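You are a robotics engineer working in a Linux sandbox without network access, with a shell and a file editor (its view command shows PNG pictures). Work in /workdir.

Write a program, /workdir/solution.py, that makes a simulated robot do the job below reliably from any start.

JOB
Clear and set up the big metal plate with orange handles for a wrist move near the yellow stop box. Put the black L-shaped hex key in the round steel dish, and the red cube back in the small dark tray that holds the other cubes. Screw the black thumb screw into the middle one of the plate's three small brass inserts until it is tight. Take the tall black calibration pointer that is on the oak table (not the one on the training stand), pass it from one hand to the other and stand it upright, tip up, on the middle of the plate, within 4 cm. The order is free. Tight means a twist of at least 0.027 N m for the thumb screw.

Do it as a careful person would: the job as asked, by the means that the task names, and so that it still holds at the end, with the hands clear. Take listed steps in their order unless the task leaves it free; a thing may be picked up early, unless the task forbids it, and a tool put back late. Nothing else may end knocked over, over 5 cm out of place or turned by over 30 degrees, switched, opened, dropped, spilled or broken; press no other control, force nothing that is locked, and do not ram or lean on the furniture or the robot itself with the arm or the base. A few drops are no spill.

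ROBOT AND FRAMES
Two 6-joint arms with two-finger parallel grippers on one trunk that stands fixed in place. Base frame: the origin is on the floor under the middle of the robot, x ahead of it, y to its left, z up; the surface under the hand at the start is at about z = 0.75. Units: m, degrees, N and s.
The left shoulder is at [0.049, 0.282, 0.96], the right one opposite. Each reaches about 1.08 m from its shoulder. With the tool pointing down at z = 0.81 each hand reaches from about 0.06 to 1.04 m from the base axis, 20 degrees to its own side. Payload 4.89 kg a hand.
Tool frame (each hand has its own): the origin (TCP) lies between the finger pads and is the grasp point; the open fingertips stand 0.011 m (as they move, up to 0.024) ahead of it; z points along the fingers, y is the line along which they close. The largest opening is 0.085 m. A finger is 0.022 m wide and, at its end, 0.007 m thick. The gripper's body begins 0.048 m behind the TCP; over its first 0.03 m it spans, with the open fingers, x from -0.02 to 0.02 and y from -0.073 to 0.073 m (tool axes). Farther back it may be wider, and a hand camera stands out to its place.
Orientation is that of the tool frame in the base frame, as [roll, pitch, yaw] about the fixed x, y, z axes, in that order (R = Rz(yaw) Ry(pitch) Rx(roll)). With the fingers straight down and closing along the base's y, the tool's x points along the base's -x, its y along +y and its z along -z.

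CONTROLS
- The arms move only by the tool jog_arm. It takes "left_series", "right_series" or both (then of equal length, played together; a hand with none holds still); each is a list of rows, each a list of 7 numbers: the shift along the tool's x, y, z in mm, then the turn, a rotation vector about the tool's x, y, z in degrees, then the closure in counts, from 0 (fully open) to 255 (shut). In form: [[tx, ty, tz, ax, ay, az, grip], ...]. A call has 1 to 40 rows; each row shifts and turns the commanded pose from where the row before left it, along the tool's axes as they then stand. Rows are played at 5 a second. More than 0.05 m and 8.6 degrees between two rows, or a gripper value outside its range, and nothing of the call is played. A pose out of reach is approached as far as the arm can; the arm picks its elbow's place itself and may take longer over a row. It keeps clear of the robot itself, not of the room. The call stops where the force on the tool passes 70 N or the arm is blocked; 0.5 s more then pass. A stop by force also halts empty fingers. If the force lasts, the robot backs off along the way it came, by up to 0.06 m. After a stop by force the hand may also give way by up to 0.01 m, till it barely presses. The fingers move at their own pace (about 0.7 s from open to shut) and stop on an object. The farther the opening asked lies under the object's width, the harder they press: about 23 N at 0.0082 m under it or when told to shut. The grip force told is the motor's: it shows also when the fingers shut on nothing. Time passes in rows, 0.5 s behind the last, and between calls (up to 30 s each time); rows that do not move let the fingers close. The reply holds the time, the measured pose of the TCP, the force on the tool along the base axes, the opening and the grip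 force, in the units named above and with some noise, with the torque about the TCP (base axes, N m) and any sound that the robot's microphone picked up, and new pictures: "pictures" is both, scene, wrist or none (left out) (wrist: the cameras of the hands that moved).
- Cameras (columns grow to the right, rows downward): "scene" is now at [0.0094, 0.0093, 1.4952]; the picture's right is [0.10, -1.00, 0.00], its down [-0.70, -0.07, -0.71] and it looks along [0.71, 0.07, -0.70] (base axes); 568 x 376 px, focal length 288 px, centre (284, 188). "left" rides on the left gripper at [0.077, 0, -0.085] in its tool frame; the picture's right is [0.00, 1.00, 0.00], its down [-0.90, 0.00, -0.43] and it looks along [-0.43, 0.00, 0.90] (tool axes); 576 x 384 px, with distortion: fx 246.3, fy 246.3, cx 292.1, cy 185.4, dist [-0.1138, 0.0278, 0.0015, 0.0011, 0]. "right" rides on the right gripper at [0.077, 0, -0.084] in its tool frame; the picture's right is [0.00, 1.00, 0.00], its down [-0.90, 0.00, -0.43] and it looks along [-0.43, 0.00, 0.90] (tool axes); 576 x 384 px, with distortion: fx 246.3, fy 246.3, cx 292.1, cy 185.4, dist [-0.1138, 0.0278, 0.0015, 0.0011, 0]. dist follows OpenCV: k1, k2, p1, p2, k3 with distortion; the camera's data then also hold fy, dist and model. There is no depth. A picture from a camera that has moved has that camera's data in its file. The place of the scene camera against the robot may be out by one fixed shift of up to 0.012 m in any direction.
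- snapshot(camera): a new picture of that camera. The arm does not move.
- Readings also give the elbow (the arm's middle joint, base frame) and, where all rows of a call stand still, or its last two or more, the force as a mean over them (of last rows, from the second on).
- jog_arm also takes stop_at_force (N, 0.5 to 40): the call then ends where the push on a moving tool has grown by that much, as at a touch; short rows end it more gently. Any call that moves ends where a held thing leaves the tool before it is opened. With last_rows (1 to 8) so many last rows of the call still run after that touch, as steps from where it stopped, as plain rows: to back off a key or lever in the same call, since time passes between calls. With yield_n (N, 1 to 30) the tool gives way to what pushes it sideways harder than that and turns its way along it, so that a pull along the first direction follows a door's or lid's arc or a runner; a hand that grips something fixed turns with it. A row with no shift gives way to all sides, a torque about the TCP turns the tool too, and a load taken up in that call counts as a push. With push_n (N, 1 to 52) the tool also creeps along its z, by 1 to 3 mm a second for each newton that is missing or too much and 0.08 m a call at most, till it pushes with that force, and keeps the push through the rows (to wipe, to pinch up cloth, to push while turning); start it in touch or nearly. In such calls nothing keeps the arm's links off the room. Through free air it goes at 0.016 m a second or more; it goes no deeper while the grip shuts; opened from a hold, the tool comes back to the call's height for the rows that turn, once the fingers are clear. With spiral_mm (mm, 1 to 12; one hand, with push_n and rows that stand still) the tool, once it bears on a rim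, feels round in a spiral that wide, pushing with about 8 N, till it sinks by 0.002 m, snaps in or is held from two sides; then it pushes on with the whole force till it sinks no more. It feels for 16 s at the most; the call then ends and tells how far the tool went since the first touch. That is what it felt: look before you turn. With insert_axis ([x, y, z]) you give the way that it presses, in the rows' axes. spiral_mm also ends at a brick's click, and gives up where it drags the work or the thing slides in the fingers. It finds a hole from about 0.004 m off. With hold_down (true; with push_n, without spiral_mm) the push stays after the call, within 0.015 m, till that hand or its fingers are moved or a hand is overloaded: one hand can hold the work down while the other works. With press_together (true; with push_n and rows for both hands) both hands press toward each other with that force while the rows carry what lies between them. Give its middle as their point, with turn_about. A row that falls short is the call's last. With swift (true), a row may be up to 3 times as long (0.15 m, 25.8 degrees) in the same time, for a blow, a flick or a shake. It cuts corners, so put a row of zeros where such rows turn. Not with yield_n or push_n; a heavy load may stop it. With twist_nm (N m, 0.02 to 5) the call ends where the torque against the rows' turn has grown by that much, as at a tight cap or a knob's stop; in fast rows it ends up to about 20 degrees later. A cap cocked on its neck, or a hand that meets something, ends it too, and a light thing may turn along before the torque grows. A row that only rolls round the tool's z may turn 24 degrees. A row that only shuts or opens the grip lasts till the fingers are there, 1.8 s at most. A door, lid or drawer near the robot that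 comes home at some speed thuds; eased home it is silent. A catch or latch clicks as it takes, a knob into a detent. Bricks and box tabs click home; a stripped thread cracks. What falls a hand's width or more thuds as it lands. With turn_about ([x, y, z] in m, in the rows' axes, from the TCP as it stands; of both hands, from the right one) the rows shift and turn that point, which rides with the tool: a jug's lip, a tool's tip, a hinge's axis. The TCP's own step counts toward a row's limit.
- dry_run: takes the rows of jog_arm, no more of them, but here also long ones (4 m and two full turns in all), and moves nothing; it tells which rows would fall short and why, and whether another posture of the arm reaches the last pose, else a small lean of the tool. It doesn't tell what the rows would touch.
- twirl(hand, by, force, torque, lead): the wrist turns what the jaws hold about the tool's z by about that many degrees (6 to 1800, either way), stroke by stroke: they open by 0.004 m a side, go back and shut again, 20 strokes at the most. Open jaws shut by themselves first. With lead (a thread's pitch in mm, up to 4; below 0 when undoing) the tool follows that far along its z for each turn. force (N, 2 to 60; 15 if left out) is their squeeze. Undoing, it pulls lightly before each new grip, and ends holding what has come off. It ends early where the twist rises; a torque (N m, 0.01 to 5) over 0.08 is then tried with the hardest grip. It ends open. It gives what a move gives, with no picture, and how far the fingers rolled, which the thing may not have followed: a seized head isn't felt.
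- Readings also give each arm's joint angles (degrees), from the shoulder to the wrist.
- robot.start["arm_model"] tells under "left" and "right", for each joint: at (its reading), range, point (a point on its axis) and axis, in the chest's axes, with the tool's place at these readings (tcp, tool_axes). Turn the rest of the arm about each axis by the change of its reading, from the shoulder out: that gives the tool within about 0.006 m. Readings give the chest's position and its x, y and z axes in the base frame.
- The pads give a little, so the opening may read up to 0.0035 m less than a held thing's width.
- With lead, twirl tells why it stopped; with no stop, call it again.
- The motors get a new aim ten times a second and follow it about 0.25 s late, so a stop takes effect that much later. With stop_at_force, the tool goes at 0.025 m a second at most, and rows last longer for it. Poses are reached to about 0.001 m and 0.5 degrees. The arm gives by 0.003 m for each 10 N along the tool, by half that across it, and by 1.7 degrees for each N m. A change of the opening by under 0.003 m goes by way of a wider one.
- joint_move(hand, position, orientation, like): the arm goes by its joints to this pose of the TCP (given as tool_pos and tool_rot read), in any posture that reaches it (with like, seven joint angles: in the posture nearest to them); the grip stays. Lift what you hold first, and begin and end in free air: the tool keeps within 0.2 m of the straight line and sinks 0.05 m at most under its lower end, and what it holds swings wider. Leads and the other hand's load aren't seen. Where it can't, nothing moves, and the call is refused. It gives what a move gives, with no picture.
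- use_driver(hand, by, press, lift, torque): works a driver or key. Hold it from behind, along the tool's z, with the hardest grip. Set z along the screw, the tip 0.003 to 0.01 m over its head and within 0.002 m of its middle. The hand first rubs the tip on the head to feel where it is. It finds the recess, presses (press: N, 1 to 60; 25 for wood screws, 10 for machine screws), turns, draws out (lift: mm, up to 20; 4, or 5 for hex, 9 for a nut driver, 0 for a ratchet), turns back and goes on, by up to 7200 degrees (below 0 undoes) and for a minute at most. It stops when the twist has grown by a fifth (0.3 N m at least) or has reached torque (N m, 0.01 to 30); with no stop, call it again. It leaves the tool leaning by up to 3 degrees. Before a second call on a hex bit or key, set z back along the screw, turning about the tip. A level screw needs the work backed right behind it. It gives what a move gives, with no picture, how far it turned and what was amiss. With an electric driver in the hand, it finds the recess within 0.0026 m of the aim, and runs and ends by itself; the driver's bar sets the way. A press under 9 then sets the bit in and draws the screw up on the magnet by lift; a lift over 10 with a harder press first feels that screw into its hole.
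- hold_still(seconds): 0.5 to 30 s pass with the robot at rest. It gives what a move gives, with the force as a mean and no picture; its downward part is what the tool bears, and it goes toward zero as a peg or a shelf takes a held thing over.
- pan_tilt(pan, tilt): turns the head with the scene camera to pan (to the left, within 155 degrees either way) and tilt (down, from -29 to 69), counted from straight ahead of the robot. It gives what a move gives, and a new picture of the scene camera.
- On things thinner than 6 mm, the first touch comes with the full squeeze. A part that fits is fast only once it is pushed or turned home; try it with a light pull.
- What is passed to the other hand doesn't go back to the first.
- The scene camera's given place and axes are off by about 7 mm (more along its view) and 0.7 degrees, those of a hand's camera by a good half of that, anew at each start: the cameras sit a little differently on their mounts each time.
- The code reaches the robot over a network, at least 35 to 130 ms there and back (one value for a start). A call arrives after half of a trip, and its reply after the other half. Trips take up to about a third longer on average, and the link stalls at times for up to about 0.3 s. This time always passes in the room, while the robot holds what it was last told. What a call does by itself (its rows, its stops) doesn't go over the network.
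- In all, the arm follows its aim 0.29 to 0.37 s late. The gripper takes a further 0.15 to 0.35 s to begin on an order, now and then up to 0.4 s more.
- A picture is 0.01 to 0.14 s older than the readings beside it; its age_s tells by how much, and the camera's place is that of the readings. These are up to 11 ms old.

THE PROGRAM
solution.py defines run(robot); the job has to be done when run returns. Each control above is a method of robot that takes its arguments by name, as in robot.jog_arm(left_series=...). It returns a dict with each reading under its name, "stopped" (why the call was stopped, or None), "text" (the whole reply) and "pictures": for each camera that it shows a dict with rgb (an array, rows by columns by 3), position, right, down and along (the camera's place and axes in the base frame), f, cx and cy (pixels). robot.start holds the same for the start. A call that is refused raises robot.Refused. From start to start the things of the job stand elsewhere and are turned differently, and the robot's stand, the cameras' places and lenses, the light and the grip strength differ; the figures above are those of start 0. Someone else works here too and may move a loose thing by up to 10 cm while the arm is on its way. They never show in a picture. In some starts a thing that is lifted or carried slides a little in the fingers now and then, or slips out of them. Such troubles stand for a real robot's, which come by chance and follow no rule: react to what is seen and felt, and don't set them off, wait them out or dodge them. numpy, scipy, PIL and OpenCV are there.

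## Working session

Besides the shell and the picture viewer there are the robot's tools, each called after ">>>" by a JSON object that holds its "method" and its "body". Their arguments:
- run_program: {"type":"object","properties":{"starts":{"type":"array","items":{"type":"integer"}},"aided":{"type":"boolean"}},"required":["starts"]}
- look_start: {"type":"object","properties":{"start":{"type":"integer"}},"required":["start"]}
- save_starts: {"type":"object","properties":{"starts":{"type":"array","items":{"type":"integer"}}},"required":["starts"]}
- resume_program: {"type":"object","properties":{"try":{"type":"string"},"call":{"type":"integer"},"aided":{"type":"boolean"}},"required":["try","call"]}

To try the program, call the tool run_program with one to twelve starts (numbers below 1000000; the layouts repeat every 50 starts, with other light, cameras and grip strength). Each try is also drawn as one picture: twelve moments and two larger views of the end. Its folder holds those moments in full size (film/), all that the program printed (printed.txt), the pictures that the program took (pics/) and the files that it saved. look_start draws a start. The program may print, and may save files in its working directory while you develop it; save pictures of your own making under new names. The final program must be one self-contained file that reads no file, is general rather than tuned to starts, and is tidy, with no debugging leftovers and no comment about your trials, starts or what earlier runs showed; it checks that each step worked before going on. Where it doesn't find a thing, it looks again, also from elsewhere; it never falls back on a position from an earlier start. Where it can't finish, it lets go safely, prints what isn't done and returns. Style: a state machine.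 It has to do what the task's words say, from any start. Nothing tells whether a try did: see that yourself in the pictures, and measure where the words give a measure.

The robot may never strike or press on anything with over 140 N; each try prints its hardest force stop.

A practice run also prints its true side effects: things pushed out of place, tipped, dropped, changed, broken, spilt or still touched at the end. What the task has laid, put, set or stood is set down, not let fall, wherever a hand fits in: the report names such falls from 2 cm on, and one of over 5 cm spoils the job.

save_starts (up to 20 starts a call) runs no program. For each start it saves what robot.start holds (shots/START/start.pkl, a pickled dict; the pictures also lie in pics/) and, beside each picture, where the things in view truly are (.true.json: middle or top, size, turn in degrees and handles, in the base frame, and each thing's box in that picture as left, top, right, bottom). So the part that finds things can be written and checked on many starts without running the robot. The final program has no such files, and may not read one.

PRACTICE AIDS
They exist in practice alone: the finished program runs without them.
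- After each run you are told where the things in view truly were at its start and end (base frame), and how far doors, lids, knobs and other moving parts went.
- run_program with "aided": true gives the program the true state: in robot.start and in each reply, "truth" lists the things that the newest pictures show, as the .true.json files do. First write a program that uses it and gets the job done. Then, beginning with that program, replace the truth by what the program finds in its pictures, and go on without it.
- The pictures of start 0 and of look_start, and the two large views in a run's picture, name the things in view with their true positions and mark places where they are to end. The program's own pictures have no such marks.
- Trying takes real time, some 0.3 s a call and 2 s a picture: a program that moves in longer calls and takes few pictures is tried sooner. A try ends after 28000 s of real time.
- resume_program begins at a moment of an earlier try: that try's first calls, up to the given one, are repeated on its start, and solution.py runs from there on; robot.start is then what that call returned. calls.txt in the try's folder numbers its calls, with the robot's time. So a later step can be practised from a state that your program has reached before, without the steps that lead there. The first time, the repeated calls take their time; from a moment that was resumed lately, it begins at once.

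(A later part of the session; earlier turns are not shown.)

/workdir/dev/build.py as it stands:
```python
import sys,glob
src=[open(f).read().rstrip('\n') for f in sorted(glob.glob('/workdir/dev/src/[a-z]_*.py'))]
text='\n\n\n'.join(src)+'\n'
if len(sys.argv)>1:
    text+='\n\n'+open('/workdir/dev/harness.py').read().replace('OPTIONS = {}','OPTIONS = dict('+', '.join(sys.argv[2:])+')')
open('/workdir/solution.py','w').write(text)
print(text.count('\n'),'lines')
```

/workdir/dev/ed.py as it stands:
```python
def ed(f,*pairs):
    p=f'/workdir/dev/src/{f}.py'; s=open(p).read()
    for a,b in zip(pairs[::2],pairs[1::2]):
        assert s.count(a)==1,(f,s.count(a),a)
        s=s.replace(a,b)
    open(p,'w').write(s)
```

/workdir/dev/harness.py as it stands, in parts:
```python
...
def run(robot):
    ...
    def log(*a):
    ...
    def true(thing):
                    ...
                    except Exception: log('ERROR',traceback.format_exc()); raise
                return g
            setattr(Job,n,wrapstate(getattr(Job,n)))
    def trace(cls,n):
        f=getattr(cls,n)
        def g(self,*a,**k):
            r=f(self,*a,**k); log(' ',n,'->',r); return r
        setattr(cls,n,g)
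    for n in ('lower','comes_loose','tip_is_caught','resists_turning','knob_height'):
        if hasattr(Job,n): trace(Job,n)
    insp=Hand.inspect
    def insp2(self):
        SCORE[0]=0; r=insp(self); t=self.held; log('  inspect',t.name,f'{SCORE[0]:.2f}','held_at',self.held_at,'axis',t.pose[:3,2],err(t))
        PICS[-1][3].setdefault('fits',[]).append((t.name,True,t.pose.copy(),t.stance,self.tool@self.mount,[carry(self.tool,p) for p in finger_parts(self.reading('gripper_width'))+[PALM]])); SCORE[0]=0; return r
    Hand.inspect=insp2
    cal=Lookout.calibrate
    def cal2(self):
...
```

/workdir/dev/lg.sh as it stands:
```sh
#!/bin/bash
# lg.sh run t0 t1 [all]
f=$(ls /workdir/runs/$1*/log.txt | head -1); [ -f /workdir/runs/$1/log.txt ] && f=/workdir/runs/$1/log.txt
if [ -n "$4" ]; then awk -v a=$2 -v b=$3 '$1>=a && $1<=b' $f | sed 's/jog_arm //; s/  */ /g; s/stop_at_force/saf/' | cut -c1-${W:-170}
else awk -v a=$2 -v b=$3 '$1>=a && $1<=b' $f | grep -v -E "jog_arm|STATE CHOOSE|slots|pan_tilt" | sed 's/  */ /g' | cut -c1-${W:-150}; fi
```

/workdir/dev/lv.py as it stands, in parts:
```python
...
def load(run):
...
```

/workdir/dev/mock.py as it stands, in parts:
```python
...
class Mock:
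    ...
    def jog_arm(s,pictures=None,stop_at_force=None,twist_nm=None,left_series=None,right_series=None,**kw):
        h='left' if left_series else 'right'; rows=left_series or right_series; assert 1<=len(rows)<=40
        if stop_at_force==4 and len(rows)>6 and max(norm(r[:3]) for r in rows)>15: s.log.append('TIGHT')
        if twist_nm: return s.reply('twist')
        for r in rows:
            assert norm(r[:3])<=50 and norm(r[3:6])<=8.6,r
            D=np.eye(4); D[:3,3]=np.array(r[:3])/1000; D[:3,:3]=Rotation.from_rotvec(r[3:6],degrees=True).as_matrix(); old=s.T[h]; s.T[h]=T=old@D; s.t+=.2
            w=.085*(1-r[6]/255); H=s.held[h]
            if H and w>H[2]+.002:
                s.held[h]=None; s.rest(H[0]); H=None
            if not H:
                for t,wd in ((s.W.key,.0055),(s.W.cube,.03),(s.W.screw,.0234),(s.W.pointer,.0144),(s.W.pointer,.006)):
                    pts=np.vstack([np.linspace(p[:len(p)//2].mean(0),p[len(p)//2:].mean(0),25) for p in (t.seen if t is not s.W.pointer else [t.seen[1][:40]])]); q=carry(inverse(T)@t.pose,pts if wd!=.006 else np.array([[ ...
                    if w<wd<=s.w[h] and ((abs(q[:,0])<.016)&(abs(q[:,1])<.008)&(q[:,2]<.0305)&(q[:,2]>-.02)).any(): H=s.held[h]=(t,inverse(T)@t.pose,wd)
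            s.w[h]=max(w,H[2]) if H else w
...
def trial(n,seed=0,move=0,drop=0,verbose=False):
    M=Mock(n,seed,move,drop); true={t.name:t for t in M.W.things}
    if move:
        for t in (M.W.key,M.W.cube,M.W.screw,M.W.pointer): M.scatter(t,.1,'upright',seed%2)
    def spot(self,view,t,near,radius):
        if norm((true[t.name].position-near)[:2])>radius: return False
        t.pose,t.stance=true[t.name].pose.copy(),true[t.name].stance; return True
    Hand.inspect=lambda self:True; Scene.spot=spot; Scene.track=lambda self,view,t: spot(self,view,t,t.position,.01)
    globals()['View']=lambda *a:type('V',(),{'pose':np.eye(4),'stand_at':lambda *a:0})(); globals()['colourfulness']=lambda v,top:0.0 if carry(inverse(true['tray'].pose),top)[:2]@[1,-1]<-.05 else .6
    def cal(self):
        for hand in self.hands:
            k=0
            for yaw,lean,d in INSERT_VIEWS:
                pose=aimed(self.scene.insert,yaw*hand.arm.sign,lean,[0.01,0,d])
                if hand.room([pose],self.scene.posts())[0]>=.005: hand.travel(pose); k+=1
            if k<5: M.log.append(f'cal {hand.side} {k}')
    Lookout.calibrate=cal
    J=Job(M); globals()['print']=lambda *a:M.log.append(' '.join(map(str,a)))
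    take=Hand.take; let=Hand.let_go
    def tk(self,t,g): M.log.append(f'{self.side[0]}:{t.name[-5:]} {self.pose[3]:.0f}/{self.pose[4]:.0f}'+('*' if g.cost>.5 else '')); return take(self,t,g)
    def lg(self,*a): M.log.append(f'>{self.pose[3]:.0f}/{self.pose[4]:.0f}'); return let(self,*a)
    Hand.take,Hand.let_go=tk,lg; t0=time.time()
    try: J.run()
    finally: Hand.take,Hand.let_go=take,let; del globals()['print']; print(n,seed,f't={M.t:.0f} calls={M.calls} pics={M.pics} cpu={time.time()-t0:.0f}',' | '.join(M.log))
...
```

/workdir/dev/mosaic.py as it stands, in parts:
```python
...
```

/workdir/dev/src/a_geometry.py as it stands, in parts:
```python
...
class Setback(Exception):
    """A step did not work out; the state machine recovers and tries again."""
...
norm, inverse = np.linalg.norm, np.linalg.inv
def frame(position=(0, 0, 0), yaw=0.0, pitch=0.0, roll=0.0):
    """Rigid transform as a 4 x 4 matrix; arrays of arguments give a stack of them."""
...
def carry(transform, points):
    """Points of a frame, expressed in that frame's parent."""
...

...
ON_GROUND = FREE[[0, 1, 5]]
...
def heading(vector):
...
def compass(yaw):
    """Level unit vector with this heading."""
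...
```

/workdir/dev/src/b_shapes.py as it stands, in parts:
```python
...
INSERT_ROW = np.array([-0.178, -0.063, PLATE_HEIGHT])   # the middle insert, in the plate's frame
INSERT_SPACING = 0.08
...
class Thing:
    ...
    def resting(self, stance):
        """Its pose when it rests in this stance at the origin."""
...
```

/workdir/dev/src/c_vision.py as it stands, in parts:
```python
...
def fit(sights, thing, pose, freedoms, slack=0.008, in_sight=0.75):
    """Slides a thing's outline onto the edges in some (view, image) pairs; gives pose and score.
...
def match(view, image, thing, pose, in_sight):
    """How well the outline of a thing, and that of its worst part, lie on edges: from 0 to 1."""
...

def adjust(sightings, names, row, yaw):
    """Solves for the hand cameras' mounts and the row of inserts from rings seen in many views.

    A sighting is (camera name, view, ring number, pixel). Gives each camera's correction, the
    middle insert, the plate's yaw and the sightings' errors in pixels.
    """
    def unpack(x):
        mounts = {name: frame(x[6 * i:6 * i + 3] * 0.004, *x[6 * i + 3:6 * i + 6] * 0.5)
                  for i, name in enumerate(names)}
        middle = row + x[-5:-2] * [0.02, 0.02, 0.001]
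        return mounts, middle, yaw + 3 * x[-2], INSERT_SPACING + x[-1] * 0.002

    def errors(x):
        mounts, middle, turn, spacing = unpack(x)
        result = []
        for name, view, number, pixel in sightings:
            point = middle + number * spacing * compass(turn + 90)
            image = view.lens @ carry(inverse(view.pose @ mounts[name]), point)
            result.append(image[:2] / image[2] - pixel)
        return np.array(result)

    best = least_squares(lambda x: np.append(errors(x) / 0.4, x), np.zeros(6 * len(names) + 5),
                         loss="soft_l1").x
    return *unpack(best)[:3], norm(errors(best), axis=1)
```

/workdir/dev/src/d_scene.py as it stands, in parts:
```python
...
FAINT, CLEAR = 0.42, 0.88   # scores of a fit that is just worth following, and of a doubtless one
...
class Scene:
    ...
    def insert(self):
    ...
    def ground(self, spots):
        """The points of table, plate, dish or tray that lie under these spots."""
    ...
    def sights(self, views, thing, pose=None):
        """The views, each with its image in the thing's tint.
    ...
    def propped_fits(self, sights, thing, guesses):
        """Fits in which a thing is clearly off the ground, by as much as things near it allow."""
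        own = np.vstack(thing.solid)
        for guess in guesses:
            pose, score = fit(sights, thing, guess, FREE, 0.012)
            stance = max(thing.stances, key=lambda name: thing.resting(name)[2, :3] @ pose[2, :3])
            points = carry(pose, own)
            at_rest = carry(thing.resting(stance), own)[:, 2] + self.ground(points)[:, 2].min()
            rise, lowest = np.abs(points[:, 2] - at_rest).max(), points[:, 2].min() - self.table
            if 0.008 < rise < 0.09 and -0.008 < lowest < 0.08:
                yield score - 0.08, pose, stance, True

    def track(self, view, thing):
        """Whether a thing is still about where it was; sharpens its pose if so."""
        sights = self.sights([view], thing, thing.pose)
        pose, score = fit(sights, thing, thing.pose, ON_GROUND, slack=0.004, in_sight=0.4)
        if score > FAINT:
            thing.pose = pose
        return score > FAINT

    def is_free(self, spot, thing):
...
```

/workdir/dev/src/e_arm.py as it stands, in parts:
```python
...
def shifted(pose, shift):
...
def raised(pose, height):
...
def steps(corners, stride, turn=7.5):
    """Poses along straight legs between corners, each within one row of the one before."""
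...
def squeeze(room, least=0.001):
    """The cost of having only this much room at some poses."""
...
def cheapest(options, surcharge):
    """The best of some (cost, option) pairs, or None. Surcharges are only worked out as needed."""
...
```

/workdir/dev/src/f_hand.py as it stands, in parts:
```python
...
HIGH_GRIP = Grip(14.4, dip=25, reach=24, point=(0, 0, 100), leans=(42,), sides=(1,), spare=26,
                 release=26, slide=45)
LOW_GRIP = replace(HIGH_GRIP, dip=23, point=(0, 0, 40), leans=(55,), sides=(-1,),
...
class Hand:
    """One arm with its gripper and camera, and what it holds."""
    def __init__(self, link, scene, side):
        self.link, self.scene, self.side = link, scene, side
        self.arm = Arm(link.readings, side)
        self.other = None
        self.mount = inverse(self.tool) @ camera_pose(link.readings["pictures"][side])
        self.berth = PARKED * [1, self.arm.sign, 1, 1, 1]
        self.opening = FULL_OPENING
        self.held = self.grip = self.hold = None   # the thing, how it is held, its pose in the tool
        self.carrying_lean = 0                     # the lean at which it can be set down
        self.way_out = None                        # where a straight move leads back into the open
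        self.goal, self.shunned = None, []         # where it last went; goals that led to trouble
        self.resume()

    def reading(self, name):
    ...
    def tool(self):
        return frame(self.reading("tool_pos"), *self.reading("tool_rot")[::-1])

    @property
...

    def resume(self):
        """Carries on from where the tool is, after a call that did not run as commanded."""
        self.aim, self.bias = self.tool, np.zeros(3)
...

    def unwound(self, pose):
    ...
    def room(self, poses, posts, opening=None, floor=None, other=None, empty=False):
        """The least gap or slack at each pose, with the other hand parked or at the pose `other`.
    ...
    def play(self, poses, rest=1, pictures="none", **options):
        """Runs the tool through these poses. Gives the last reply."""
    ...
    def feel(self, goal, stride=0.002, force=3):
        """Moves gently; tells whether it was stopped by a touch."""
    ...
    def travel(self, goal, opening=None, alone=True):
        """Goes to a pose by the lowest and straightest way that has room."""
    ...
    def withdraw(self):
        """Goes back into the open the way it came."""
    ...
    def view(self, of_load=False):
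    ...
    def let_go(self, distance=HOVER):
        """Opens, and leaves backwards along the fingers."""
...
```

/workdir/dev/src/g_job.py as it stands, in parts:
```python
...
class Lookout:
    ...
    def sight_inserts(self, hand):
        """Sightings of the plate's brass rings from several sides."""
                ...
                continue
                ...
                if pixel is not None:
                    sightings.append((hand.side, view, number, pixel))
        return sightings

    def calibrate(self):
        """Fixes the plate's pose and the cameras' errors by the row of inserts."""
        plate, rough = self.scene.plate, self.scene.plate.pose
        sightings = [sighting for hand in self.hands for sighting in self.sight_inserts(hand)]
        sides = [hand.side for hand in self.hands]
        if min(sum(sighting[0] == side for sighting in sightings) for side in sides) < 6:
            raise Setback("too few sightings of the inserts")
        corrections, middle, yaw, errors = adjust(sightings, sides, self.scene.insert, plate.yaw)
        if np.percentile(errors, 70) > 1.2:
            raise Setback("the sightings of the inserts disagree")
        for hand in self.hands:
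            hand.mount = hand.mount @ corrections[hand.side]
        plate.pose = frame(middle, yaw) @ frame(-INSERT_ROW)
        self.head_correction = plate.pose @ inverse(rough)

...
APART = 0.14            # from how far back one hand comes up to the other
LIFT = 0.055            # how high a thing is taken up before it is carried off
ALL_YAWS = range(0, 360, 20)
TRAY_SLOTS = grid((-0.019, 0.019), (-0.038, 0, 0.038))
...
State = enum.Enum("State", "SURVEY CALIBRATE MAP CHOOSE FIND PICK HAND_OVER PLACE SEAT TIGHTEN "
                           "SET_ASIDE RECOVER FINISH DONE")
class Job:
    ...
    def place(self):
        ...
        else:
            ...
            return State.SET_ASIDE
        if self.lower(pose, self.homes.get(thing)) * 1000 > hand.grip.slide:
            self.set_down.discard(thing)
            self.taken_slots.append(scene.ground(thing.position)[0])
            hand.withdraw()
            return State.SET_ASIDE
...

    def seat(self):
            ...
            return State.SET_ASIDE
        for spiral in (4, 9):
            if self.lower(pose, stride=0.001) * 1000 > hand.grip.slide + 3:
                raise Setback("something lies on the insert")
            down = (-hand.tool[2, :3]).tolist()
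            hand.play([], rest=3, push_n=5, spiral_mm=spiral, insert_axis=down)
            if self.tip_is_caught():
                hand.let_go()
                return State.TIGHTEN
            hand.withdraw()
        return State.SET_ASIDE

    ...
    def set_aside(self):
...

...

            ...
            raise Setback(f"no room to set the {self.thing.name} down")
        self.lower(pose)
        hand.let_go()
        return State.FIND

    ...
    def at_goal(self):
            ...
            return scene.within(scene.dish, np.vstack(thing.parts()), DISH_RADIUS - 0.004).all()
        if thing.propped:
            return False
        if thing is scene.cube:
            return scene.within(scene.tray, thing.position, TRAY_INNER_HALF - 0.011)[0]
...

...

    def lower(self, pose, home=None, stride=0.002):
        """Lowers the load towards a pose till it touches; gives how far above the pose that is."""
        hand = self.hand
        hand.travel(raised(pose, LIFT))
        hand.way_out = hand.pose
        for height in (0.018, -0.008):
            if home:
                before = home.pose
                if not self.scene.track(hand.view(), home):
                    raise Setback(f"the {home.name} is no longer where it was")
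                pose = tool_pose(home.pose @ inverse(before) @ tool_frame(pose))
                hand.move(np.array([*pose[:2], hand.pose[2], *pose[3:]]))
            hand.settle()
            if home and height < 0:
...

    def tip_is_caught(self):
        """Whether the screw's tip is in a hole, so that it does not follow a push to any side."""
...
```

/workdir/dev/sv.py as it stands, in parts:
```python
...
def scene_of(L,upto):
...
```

```bash
cd /workdir/dev && python3 lv.py 019_start116 2 1.2 46 47 53 54; for d in ../runs/01[4-9]_*; do grep -h "track tray" $d/log.txt | sed 's/  */ /g; s/ at .* err//; s/pic.*//' | awk -v d=$(basename $d) '{gsub(/\[|\]/," "); e=sqrt($6*$6+$7*$7); printf "%s:%s/%.1f ", $4=="OK"?"":"NO", $5, e}'; done | fold -w 200; echo; W=150 ./lg.sh 019_start119 230 420 | grep -E "cube|lower|tray" | grep -v "spot tray\|STATE FIND\|RECOVER" | cut -c1-130
```

```text
:0.87/0.6 :0.75/0.5 :0.91/0.9 :0.86/0.6 :0.75/1.0 :0.72/1.0 :0.69/1.2 :0.69/1.3 :0.87/0.8 :0.77/1.0 :0.72/0.8 :0.64/0.8 :0.63/0.5 :0.63/0.4 :0.73/1.0 :0.72/1.4 :0.77/0.8 :0.77/0.8 :0.72/1.1 :0.69/1.3 
:0.90/0.6 :0.76/1.4 :0.75/0.6 :0.74/0.9 :0.75/0.3 :0.69/0.5 :0.95/0.6 :0.88/0.5 :0.89/0.7 :0.86/0.4 :0.98/0.2 :0.86/0.8 :0.86/0.3 :0.79/0.8 :0.98/0.4 :1.00/0.4 :0.77/0.4 :0.75/0.5 :0.91/0.4 :0.88/0.7 
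:0.93/0.5 :0.75/1.1 :0.84/1.1 :0.75/1.3 :0.75/0.6 :0.73/0.5 :0.87/0.4 :0.77/0.7 :0.75/0.5 :0.74/0.6 :0.89/1.5 :0.78/1.7 :0.73/0.3 :0.69/0.3 :0.94/0.5 :0.79/0.7 :0.90/0.6 :0.87/0.8 :0.74/0.2 :0.68/0.3 
:0.74/0.2 :0.68/0.3 :0.77/0.7 :0.76/0.8 :0.60/6.9 :0.46/12.2 :0.67/0.2 :0.64/0.6 :0.94/0.8 :0.76/1.6 :0.78/0.5 :0.76/0.9 :0.64/1.7 :0.57/1.7 
 239.1 spot red cube OK 0.90 at [0.9002 0.0414 0.7837] yaw 90 upright PROPPED err [ 0.2 1.4 -13.3] pic#37 cpu 0.1
 242.1 spot2 red cube OK 0.87 at [0.9008 0.0405 0.7887] yaw 0 upright PROPPED err [ 0.8 0.5 -8.3] pic#37 cpu 0.2
 242.1 STATE PICK red cube
 252.5 track red cube OK 0.93 at [0.9055 0.0407 0.7887] yaw 1 upright PROPPED err [ 5.5 0.7 -8.3] pic#39 cpu 0.0
 258.3 track red cube NO 0.00 at [0.9055 0.0407 0.7887] yaw 1 upright PROPPED err [ 3.5 -96.3 -8.3] pic#40 cpu 0.0
 258.3 SETBACK pick the red cube is no longer where it was
 268.0 spot red cube OK 0.89 at [0.9093 0.139 0.7808] yaw 90 upright PROPPED err [ 7.3 2. -16.2] pic#42 cpu 0.2
 274.7 spot red cube OK 0.89 at [0.8985 0.1362 0.7829] yaw -1 upright PROPPED err [ -3.5 -0.8 -14.1] pic#43 cpu 0.1
 277.7 spot2 red cube OK 0.77 at [0.8991 0.1345 0.7869] yaw 0 upright PROPPED err [ -2.9 -2.5 -10.1] pic#43 cpu 0.2
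 277.7 STATE PICK red cube
 284.6 track red cube OK 0.84 at [0.9073 0.1368 0.7869] yaw -3 upright PROPPED err [ 5.3 -0.2 -10.1] pic#45 cpu 0.0
 288.1 track red cube OK 0.88 at [0.9078 0.1356 0.7869] yaw -5 upright PROPPED err [ 5.8 -1.4 -10.1] pic#46 cpu 0.0
 292.4 track red cube OK 0.76 at [0.9091 0.135 0.7869] yaw -4 upright PROPPED err [ 7.1 -2. -10.1] pic#47 cpu 0.0
 300.7 STATE SET_ASIDE red cube
 309.5 SETBACK set_aside the red cube slipped out of the left hand
 317.1 spot red cube OK 0.90 at [0.6886 0.0238 0.7648] yaw 5 upright err [ 0.6 -1.2 -0.2] pic#49 cpu 0.0
 319.7 spot red cube OK 0.91 at [0.6895 0.0246 0.7648] yaw 7 upright err [ 1.5 -0.4 -0.2] pic#50 cpu 0.0
 319.7 STATE PICK red cube
 323.4 track red cube OK 0.87 at [0.6883 0.0246 0.7648] yaw 7 upright err [ 0.3 -0.4 -0.2] pic#51 cpu 0.0
 326.9 track red cube OK 0.74 at [0.6881 0.0242 0.7648] yaw 9 upright err [ 0.1 -0.8 -0.2] pic#52 cpu 0.0
 331.2 track red cube OK 0.58 at [0.688 0.0239 0.7648] yaw 8 upright err [-0. -1.1 -0.2] pic#53 cpu 0.0
 340.2 STATE PLACE red cube
 344.9 track tray OK 0.64 at [0.6135 0.2357 0.7578] yaw 180 upright err [ 1.5 0.7 -0.2] pic#54 cpu 0.0
 350.5 track tray OK 0.57 at [0.6134 0.236 0.7578] yaw 180 upright err [ 1.4 1. -0.2] pic#55 cpu 0.0
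 356.2 lower -> 0.007099999999999995
 366.3 spot red cube OK 0.81 at [0.6288 0.1961 0.7875] yaw 89 upright PROPPED err [-0.2 0.1 19.5] pic#57 cpu 0.1
 372.6 spot3 red cube OK 0.70 at [0.6309 0.1954 0.7678] yaw 91 upright err [ 1.9 -0.6 -0.2] pic#57 cpu 0.3
```

View /workdir/dev/m.png

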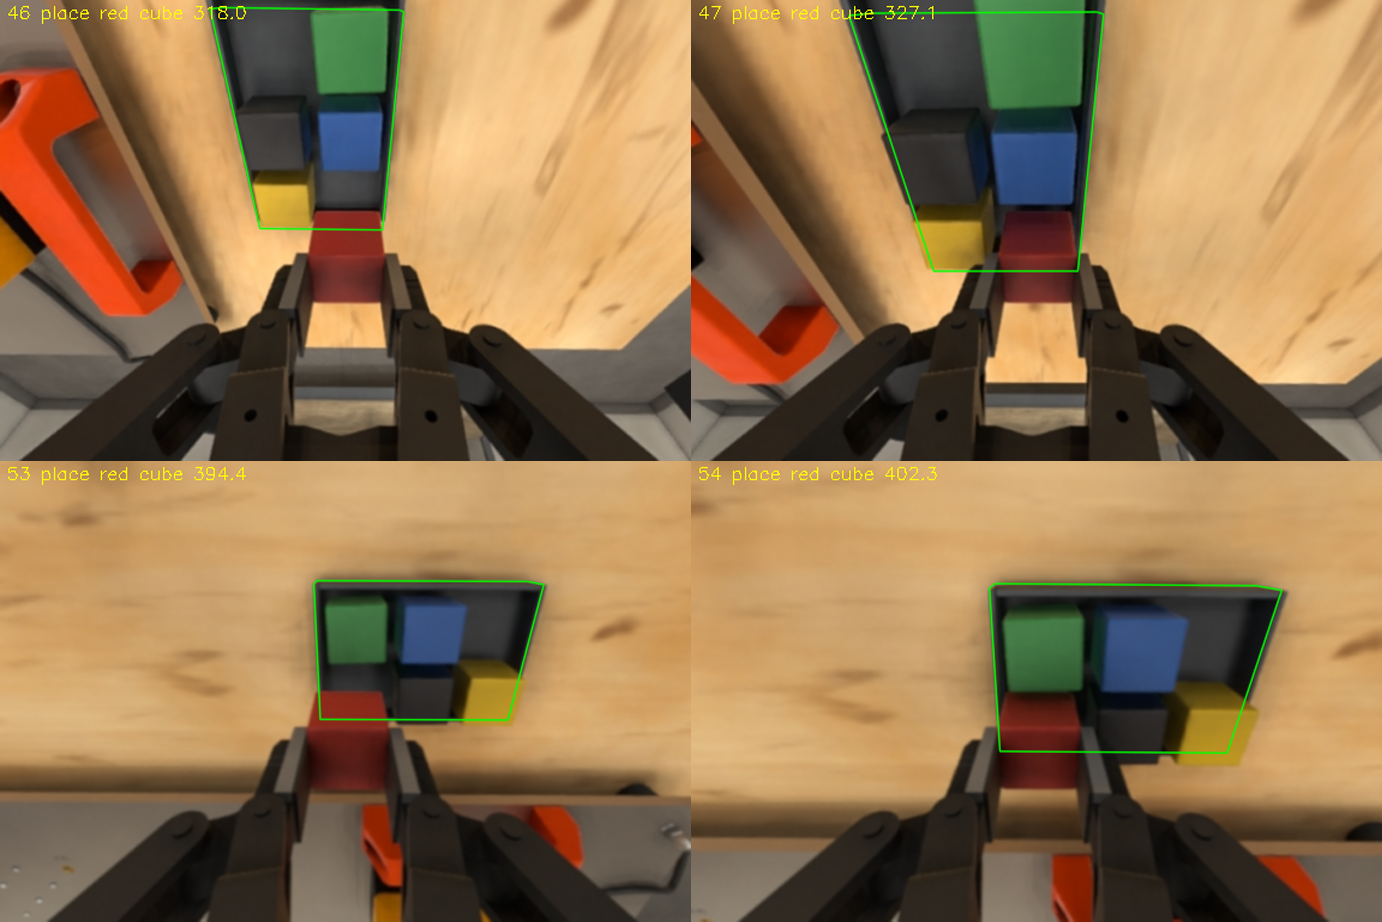

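```bash
cd /workdir/dev && cat > e10.py <<'EOF'
"""track events with large shifts: score before and after"""
import sv,re,os
from sv import *
for d in sorted(glob.glob('/workdir/runs/01[4-9]_*')):
    run=os.path.basename(d); txt=open(d+'/log.txt').read(); sv.RUN=run; L=load(run)
    for name,sc,err,i in re.findall(r'track ([a-z ]+) OK (\S+) at .*? err \[([^\]]*)\] pic#(\d+)',txt):
        i=int(i); S,T=scene_of(L,i-1); t=T[name]; new=L[i][3]['fits'][-1][2]
        if t.pose is None: continue
        shift=1000*norm((carry(new,np.vstack(t.solid).mean(0))-carry(t.pose,np.vstack(t.solid).mean(0))))
        if shift>3 and name in('tray','dish'):
            v=view(L[i]); s=S.sights([v],t,t.pose)[0]
            print(run,name,i,f'shift {shift:.1f} before {match(*s,t,t.pose,.4):.2f} after {match(*s,t,new,.4):.2f} logged {sc} err {err}')
EOF
python3 e10.py
```

```text
017_start50 dish 116 shift 5.7 before 0.39 after 0.76 logged 0.76 err   0.4   0.4 -21.2
019_start116 tray 46 shift 7.2 before 0.73 after 0.60 logged 0.60 err  0.3  6.9 -0. 
019_start116 tray 47 shift 5.3 before 0.67 after 0.46 logged 0.46 err -0.1 12.2 -0. 
```

```bash
cd /workdir/dev && cat > /tmp/fix2.py <<'EOF'
import sys,re; sys.path.insert(0,'/workdir/dev')
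from ed import ed
s=open('/workdir/dev/src/c_vision.py').read()
s=s[:s.index('def adjust(')]+'''def adjust(sightings, row, yaw):
    """Solves for a hand camera's mount and the row of inserts from rings seen in many views.

    A sighting is (view, ring number, pixel). Gives the mount's correction, the middle insert, the
    plate's yaw and the sightings' errors in pixels.
    """
    def unpack(x):
        correction = frame(x[:3] * 0.004, *x[3:6] * 0.5)
        return correction, row + x[6:9] * [0.02, 0.02, 0.001], yaw + 3 * x[9]

    def errors(x):
        correction, middle, turn = unpack(x)
        result = []
        for view, number, pixel in sightings:
            point = middle + number * INSERT_SPACING * compass(turn + 90)
            image = view.lens @ carry(inverse(view.pose @ correction), point)
            result.append(image[:2] / image[2] - pixel)
        return np.array(result)

    best = least_squares(lambda x: np.append(errors(x) / 0.3, x), np.zeros(10), loss="soft_l1").x
    return *unpack(best), norm(errors(best), axis=1)
'''
open('/workdir/dev/src/c_vision.py','w').write(s)
ed('d_scene',
"""            at_rest = carry(thing.resting(stance), own)[:, 2] + self.ground(points)[:, 2].min()
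            rise, lowest = np.abs(points[:, 2] - at_rest).max(), points[:, 2].min() - self.table
            if 0.008 < rise < 0.09 and -0.008 < lowest < 0.08:
""","""            heights = points[:, 2] - self.ground(points)[:, 2].min()
            rise = np.abs(heights - carry(thing.resting(stance), own)[:, 2]).max()
            if 0.008 < rise < 0.09 and heights.min() > -0.008:
""",
"""        pose, score = fit(sights, thing, thing.pose, ON_GROUND, slack=0.004, in_sight=0.4)
        if score > FAINT:
            thing.pose = pose
        return score > FAINT
""","""        unmoved = match(*sights[0], thing, thing.pose, in_sight=0.4)
        pose, score = fit(sights, thing, thing.pose, ON_GROUND, slack=0.004, in_sight=0.4)
        if score > max(FAINT, unmoved - 0.05):
            thing.pose = pose
        return max(score, unmoved) > FAINT
""")
ed('f_hand',
"release=26, slide=45)","release=26, slide=30)",
"""        self.other = None
        self.mount =""","""        self.other = None
        self.offset = np.zeros(3)                  # by which the arm misreads its tool's place
        self.mount =""",
"""        return frame(self.reading("tool_pos"), *self.reading("tool_rot")[::-1])
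""","""        return frame(self.reading("tool_pos") + self.offset, *self.reading("tool_rot")[::-1])
""",
"""    def resume(self):
""",'''    def correct(self, correction, offset):
        """Takes over what a calibration has found for the camera's mount and the readings."""
        self.mount, self.offset = self.mount @ correction, offset
        self.aim = frame(offset) @ self.aim

    def resume(self):
''')
ed('g_job',
"sightings.append((hand.side, view, number, pixel))","sightings.append((view, number, pixel))",
'''        """Fixes the plate's pose and the cameras' errors by the row of inserts."""
        plate, rough = self.scene.plate, self.scene.plate.pose
        sightings = [sighting for hand in self.hands for sighting in self.sight_inserts(hand)]
        sides = [hand.side for hand in self.hands]
        if min(sum(sighting[0] == side for sighting in sightings) for side in sides) < 6:
            raise Setback("too few sightings of the inserts")
        corrections, middle, yaw, errors = adjust(sightings, sides, self.scene.insert, plate.yaw)
        if np.percentile(errors, 70) > 1.2:
            raise Setback("the sightings of the inserts disagree")
        for hand in self.hands:
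            hand.mount = hand.mount @ corrections[hand.side]
        plate.pose = frame(middle, yaw) @ frame(-INSERT_ROW)
''','''        """Fixes the plate's pose and the errors of cameras and arms by the row of inserts."""
        plate, rough, results = self.scene.plate, self.scene.plate.pose, []
        for hand in self.hands:
            sightings = self.sight_inserts(hand)
            if len(sightings) < 8:
                raise Setback("too few sightings of the inserts")
            *result, errors = adjust(sightings, self.scene.insert, plate.yaw)
            if np.percentile(errors, 70) > 1.2:
                raise Setback("the sightings of the inserts disagree")
            results.append(result)
        corrections, middles, yaws = zip(*results)
        plate.pose = frame(np.mean(middles, axis=0), np.mean(yaws)) @ frame(-INSERT_ROW)
        for hand, correction, middle in zip(self.hands, corrections, middles):
            hand.correct(correction, self.scene.insert - middle)
''',
"""LIFT = 0.055            # how high a thing is taken up before it is carried off
""","""LIFT = 0.044            # how high a thing is taken up at first, and brought over its goal
RUN_IN = 0.14           # from how far aside it comes in at that height
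""",
"""        if self.lower(pose, self.homes.get(thing)) * 1000 > hand.grip.slide:
            self.set_down.discard(thing)
            self.taken_slots.append(scene.ground(thing.position)[0])
""","""        came_in = self.run_in(raised(pose, LIFT))
        if not came_in or self.lower(pose, self.homes.get(thing)) * 1000 > hand.grip.slide:
            self.set_down.discard(thing)
            self.taken_slots += [scene.ground(thing.position)[0]] if came_in else []
""",
"""        for spiral in (4, 9):
            if self.lower(pose, stride=0.001) * 1000 > hand.grip.slide + 3:
                raise Setback("something lies on the insert")
            down = (-hand.tool[2, :3]).tolist()
            hand.play([], rest=3, push_n=5, spiral_mm=spiral, insert_axis=down)
            if self.tip_is_caught():
                hand.let_go()
                return State.TIGHTEN
            hand.withdraw()
""","""        hand.travel(raised(pose, LIFT))
        for spiral in (4, 9):
            if self.lower(pose, stride=0.001) * 1000 < hand.grip.slide + 3:
                down = (-hand.tool[2, :3]).tolist()
                hand.play([], rest=3, push_n=5, spiral_mm=spiral, insert_axis=down)
                if self.tip_is_caught():
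                    hand.let_go()
                    return State.TIGHTEN
            hand.withdraw()
""",
"""        self.lower(pose)
        hand.let_go()
""","""        hand.travel(raised(pose, LIFT))
        self.lower(pose)
        hand.let_go()
""",
"""        if thing.propped:
            return False
""","""        if thing.propped and thing not in self.set_down:
            return False
""",
'''    def lower(self, pose, home=None, stride=0.002):
        """Lowers the load towards a pose till it touches; gives how far above the pose that is."""
        hand = self.hand
        hand.travel(raised(pose, LIFT))
        hand.way_out = hand.pose
        for height in (0.018, -0.008):
''','''    def run_in(self, over):
        """Brings the load over its goal low and from the side, so that it cannot fall far into it.

        Tells whether it got there without touching anything.
        """
        hand, posts = self.hand, self.scene.posts([self.thing])
        over = hand.unwound(over)
        starts = [shifted(over, RUN_IN * compass(yaw)) for yaw in ALL_YAWS]
        if norm((hand.pose - over)[:2]) < RUN_IN and hand.pose[2] < over[2] + 0.005:
            starts.append(hand.pose)

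        def surcharge(start):
            way = hand.room(steps([start, over], 0.03), posts, floor=self.scene.table)
            return squeeze(np.append(way, hand.room([start], posts).clip(0.001)))

        start = cheapest([(norm((start - hand.pose)[:2]), start) for start in starts], surcharge)
        if start is not hand.pose:
            hand.travel(over if start is None else start)
        hand.way_out = hand.pose
        return not hand.feel(over, stride=0.005, force=4)

    def lower(self, pose, home=None, stride=0.002):
        """Lowers the load towards a pose till it touches; gives how far above the pose that is."""
        hand = self.hand
        hand.way_out = hand.pose
        for height in (0.018, -0.025):
''')
s=open('/workdir/dev/harness.py').read()
s=s.replace("('lower','comes_loose'","('run_in','lower','comes_loose'")
open('/workdir/dev/harness.py','w').write(s)
s=open('/workdir/dev/mock.py').read()
s=s.replace("""    def spot(self,view,t,near,radius):
        if norm((true[t.name].position-near)[:2])>radius: return False
        t.pose,t.stance=true[t.name].pose.copy(),true[t.name].stance; return True""","""    def spot(self,view,t,near,radius):
        if norm((true[t.name].position-near)[:2])>radius: return False
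        t.pose,t.stance=true[t.name].pose.copy(),true[t.name].stance; return True""")
s=s.replace("""    take=Hand.take; let=Hand.let_go""","""    take=Hand.take; let=Hand.let_go; ri=J.run_in
    def ri2(over):
        M.trail=[]; r=ri(over); z=[p[2]-over[2] for p in M.trail if norm((p-over[:3])[:2])<.09]; M.log.append(f'[in {1000*max(z):.0f} {heading(J.hand.way_out-over):.0f}/{norm((J.hand.way_out-over)[:2]):.2f}]'); return r
    J.run_in=ri2; M.trail=[]""")
s=s.replace("s.T[h]=T=old@D; s.t+=.2","s.T[h]=T=old@D; s.t+=.2; s.trail.append(T[:3,3].copy())")
open('/workdir/dev/mock.py','w').write(s)
EOF
python3 /tmp/fix2.py; awk 'length>100 {print FILENAME":"FNR": "$0}' src/*.py; python3 mock.py 0 20 0 0 | sed 's/cpu=[0-9]*//; s/calls=[0-9]* pics=[0-9]*//' | cut -c1-250
```

```text
0 0 t=623   r:x key 90/-0 | [in -0 -40/0.14] | >80/0 | l: cube 0/0 | [in 47 80/0.14] | >0/0 | r:inter -50/-55 | l:inter -90/42 | >-90/-55 | [in -0 -160/0.14] | >-80/42 | l:screw -40/0 | >-40/-0 | l:screw -45/0 | All done.
1 1 t=626   r:x key 90/0 | [in 0 0/0.14] | >80/0 | l: cube 0/0 | [in 47 80/0.14] | >0/0 | r:inter 60/-55 | l:inter -90/42 | >-90/-55 | [in -0 160/0.14] | >-80/42 | l:screw -40/0 | >-40/0 | l:screw -45/0 | All done.
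2 2 t=627   r:x key 90/12 | [in 0 60/0.14] | >80/12 | l: cube -0/12 | [in 44 80/0.14] | >0/12 | l:inter -10/-55 | r:inter 70/42 | >70/-55 | [in 0 -160/0.14] | >40/42 | l:screw -40/0 | >-40/-0 | l:screw -45/0 | All done.
3 3 t=619   r:x key 90/0 | [in 0 20/0.14] | >80/-0 | l: cube 0/0 | [in 47 80/0.14] | >-0/0 | l:inter -20/-55 | r:inter 90/42 | >90/-55 | [in 0 -160/0.14] | >80/42 | l:screw -40/0 | >-40/-0 | l:screw -45/0 | All done.
4 4 t=614   r:x key 90/0 | [in 0 60/0.14] | >-60/0 | r: cube 0/0 | [in -0 -80/0.14] | >-0/0 | r:inter 40/-55 | l:inter -90/42 | >-90/-55 | [in 0 -160/0.14] | >-80/42 | l:screw -40/0 | >-40/0 | r:screw 45/0 | All done.
5 5 t=619   r:x key 90/12 | [in 0 0/0.14] | >80/12 | l: cube -0/12 | [in 0 80/0.14] | >0/12 | l:inter 110/-55 | r:inter 90/42 | >90/-55 | [in -0 160/0.14] | >40/42 | l:screw -40/0 | >-40/-0 | l:screw -45/0 | All done.
6 6 t=625   r:x key 90/0 | [in -0 0/0.14] | >80/0 | r: cube -0/12 | [in 0 -160/0.14] | >90/12 | r:inter 40/-55 | l:inter -90/42 | >-90/-55 | [in -0 180/0.14] | >-60/42 | l:screw -40/0 | >-40/0 | r:screw 45/0 | All done.
7 7 t=630   r:x key 90/0 | [in -0 0/0.14] | >80/0 | r: cube -0/12 | [in 57 60/0.14] | >90/12 | r:inter 0/-55 | l:inter -70/42 | >-70/-55 | [in -0 180/0.14] | >-60/42 | l:screw -40/0 | >-40/-0 | r:screw 45/0 | All done.
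8 8 t=627   r:x key 90/0 | [in -0 -20/0.14] | >20/0 | l: cube -0/0 | [in 38 80/0.14] | >0/0 | r:inter 50/-55 | l:inter -70/42 | >-70/-55 | [in -0 -160/0.14] | >-60/42 | l:screw -40/0 | >-40/0 | l:screw -45/0 | All done.
9 9 t=624   r:x key 90/0 | [in 0 20/0.14] | >80/0 | l: cube 0/0 | [in 47 80/0.14] | >0/0 | r:inter 50/-55 | l:inter -70/42 | >-70/-55 | [in -0 -160/0.14] | >-60/42 | l:screw -40/0 | >-40/0 | l:screw -45/0 | All done.
10 10 t=627   r:x key 90/0 | [in -0 0/0.14] | >80/-0 | l: cube 0/0 | [in 44 80/0.14] | >0/-0 | l:inter -60/-55 | r:inter 90/42 | >90/-55 | [in 0 160/0.14] | >80/42 | l:screw -40/0 | >-40/0 | l:screw -45/0 | All done.
11 11 t=625   r:x key 90/0 | [in 0 0/0.14] | >80/-0 | l: cube 0/0 | [in 48 80/0.14] | >0/-0 | r:inter 50/-55 | l:inter -110/42 | >-110/-55 | [in -0 180/0.14] | >-100/42 | l:screw -40/0 | >-40/0 | l:screw -45/0 | All done.
12 12 t=630   r:x key 90/12 | [in 0 20/0.14] | >80/12 | l: cube -0/12 | [in 48 80/0.14] | >0/12 | l:inter -40/-55 | r:inter 70/42 | >70/-55 | [in -0 180/0.14] | >60/42 | l:screw -40/0 | >-40/0 | l:screw -45/0 | All done.
13 13 t=622   r:x key 90/0 | [in 0 20/0.14] | >80/-0 | l: cube 0/0 | [in 44 80/0.14] | >0/0 | l:inter -40/-55 | r:inter 70/42 | >70/-55 | [in -0 -160/0.14] | >80/42 | l:screw -40/0 | >-40/-0 | l:screw -45/0 | All done.
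14 14 t=625   r:x key 90/0 | [in 0 0/0.14] | >80/-0 | l: cube 0/0 | [in 44 80/0.14] | >0/0 | l:inter -70/-55 | r:inter 70/42 | >70/-55 | [in -0 -160/0.14] | >60/42 | l:screw -40/0 | >-40/0 | l:screw -45/0 | All done.
15 15 t=632   r:x key 90/0 | [in 0 20/0.14] | >-20/-0 | r: cube 0/12 | [in 57 60/0.14] | >90/12 | r:inter 40/-55 | l:inter -90/42 | >-90/-55 | [in -0 -160/0.14] | >-80/42 | l:screw -40/0 | >-40/-0 | r:screw 45/0 | All done.
16 16 t=621   r:x key 90/0 | [in -0 40/0.14] | >80/0 | r: cube -0/12 | [in 0 -160/0.14] | >90/12 | r:inter -50/-55 | l:inter -70/42 | >-70/-55 | [in -0 180/0.14] | >-60/42 | l:screw -40/0 | >-40/-0 | r:screw 45/0 | All done.
17 17 t=618   r:x key 90/0 | [in 0 0/0.14] | >80/-0 | l: cube 0/0 | [in 47 80/0.14] | >-0/0 | l:inter 80/-55 | r:inter 90/42 | >90/-55 | [in -0 160/0.14] | >80/42 | l:screw -40/0 | >-40/0 | l:screw -45/0 | All done.
18 18 t=628   r:x key 90/12 | [in 0 20/0.14] | >80/12 | l: cube -0/12 | [in 48 80/0.14] | >0/12 | l:inter -30/-55 | r:inter 70/42 | >70/-55 | [in 0 180/0.14] | >60/42 | l:screw -40/0 | >-40/-0 | l:screw -45/0 | All done.
19 19 t=629   r:x key 90/12 | [in -0 40/0.14] | >80/12 | l: cube 0/12 | [in 48 80/0.14] | >-0/12 | r:inter 30/-55 | l:inter -90/42 | >-90/-55 | [in -0 -160/0.14] | >-60/42 | l:screw -40/0 | >-40/0 | l:screw -45/0 | All done.
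```

```bash
cd /workdir/dev && python3 - <<'EOF'
from ed import ed
ed('g_job',"return squeeze(np.append(way, hand.room([start], posts).clip(0.001)))","return 0.1 * squeeze(np.append(way, hand.room([start], posts).clip(0.001)))")
EOF
python3 mock.py 0 20 0 0 | sed 's/cpu=[0-9]*//; s/calls=[0-9]* pics=[0-9]*//; s/| l:screw.*//' | cut -c1-250
```

```text
0 0 t=620   r:x key 90/-0 | [in -0 0/0.14] | >80/0 | l: cube 0/0 | [in 0 -60/0.14] | >0/0 | r:inter -50/-55 | l:inter -90/42 | >-90/-55 | [in 0 -160/0.14] | >-80/42 
1 1 t=625   r:x key 90/0 | [in 0 0/0.14] | >80/0 | l: cube 0/0 | [in 0 -60/0.14] | >-0/0 | r:inter 60/-55 | l:inter -90/42 | >-90/-55 | [in -0 160/0.14] | >-80/42 
2 2 t=624   r:x key 90/12 | [in -0 40/0.14] | >80/12 | l: cube -0/12 | [in 0 -60/0.14] | >0/12 | l:inter -10/-55 | r:inter 70/42 | >70/-55 | [in -0 -160/0.14] | >40/42 
3 3 t=617   r:x key 90/0 | [in 0 20/0.14] | >80/-0 | l: cube 0/0 | [in 0 -60/0.14] | >0/0 | l:inter -20/-55 | r:inter 90/42 | >90/-55 | [in 0 -160/0.14] | >80/42 
4 4 t=613   r:x key 90/0 | [in 0 20/0.14] | >-60/0 | r: cube 0/0 | [in -0 -60/0.14] | >-0/0 | r:inter 40/-55 | l:inter -90/42 | >-90/-55 | [in -0 -160/0.14] | >-80/42 
5 5 t=617   r:x key 90/12 | [in 0 0/0.14] | >80/12 | l: cube -0/12 | [in 0 -60/0.14] | >0/12 | l:inter 110/-55 | r:inter 90/42 | >90/-55 | [in -0 160/0.14] | >40/42 
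6 6 t=624   r:x key 90/0 | [in -0 20/0.14] | >80/0 | r: cube -0/12 | [in 0 -40/0.14] | >90/12 | r:inter 40/-55 | l:inter -90/42 | >-90/-55 | [in 0 180/0.14] | >-60/42 
7 7 t=627   r:x key 90/0 | [in -0 20/0.14] | >80/-0 | r: cube -0/12 | [in 0 -40/0.14] | >90/12 | r:inter 0/-55 | l:inter -70/42 | >-70/-55 | [in -0 180/0.14] | >-60/42 
8 8 t=625   r:x key 90/0 | [in -0 20/0.14] | >20/0 | l: cube -0/0 | [in 0 -60/0.14] | >0/0 | r:inter 50/-55 | l:inter -70/42 | >-70/-55 | [in -0 -160/0.14] | >-60/42 
9 9 t=623   r:x key 90/0 | [in 0 20/0.14] | >80/0 | l: cube 0/0 | [in 0 -60/0.14] | >0/0 | r:inter 50/-55 | l:inter -70/42 | >-70/-55 | [in -0 -160/0.14] | >-60/42 
10 10 t=624   r:x key 90/0 | [in -0 20/0.14] | >80/-0 | l: cube 0/0 | [in 0 -60/0.14] | >-0/-0 | l:inter -60/-55 | r:inter 90/42 | >90/-55 | [in 0 160/0.14] | >80/42 
11 11 t=623   r:x key 90/0 | [in -0 20/0.14] | >80/-0 | l: cube 0/0 | [in 0 -60/0.14] | >0/-0 | r:inter 50/-55 | l:inter -110/42 | >-110/-55 | [in 0 180/0.14] | >-100/42 
12 12 t=628   r:x key 90/12 | [in 0 20/0.14] | >80/12 | l: cube -0/12 | [in 0 -60/0.14] | >-0/12 | l:inter -40/-55 | r:inter 70/42 | >70/-55 | [in -0 180/0.14] | >60/42 
13 13 t=620   r:x key 90/0 | [in 0 20/0.14] | >80/-0 | l: cube 0/0 | [in 0 -60/0.14] | >0/0 | l:inter -40/-55 | r:inter 70/42 | >70/-55 | [in -0 -160/0.14] | >60/42 
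14 14 t=623   r:x key 90/0 | [in 0 20/0.14] | >80/-0 | l: cube 0/0 | [in 0 -60/0.14] | >-0/0 | l:inter -70/-55 | r:inter 70/42 | >70/-55 | [in -0 -160/0.14] | >80/42 
15 15 t=628   r:x key 90/0 | [in 0 20/0.14] | >-20/-0 | r: cube 0/12 | [in 0 -40/0.14] | >90/12 | r:inter 40/-55 | l:inter -90/42 | >-90/-55 | [in -0 -160/0.14] | >-80/42 
16 16 t=621   r:x key 90/0 | [in -0 40/0.14] | >80/0 | r: cube -0/12 | [in 0 -40/0.14] | >90/12 | r:inter -50/-55 | l:inter -70/42 | >-70/-55 | [in 0 180/0.14] | >-60/42 
17 17 t=616   r:x key 90/0 | [in 0 20/0.14] | >80/-0 | l: cube 0/0 | [in 0 -60/0.14] | >-0/0 | l:inter 80/-55 | r:inter 90/42 | >90/-55 | [in 0 160/0.14] | >80/42 
18 18 t=627   r:x key 90/12 | [in 0 20/0.14] | >80/12 | l: cube -0/12 | [in 0 -60/0.14] | >0/12 | l:inter -30/-55 | r:inter 70/42 | >70/-55 | [in -0 180/0.14] | >60/42 
19 19 t=627   r:x key 90/12 | [in -0 40/0.14] | >80/12 | l: cube 0/12 | [in 0 -60/0.14] | >-0/12 | r:inter 30/-55 | l:inter -90/42 | >-90/-55 | [in -0 -160/0.14] | >-60/42 
```

```bash
cd /workdir && ls && ls dev dev/src && wc -l dev/src/* && python3 dev/build.py dev && wc -l solution.py
```

```text
dev
pics
runs
shots
solution.py
start0
dev:
base.py
build.py
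cover.py
cover2.py
crop.py
dbg.py
e1.py
e10.py
e2.py
e3.py
e4.py
e5.py
e6.py
e7.py
e8.py
e8b.py
e9.py
e9b.py
e9c.py
e9d.py
ed.py
geo.py
harness.py
hv.py
kin.py
lg.sh
logview.py
lv.py
m.png
m1.png
m2.png
mock.py
mosaic.py
o1.txt
o2.txt
sp.py
src
src_013
src_016
src_019
sv.py
t1.py
t2.py
t3.py
t_head.py
t_ik.py
t_wrist.py
tab.py
vt.py
zoom.py

dev/src:
a_geometry.py
b_shapes.py
c_vision.py
d_scene.py
e_arm.py
f_hand.py
g_job.py
  123 dev/src/a_geometry.py
  134 dev/src/b_shapes.py
  238 dev/src/c_vision.py
  140 dev/src/d_scene.py
  123 dev/src/e_arm.py
  371 dev/src/f_hand.py
  619 dev/src/g_job.py
 1748 total
1865 lines
1865 solution.py
```

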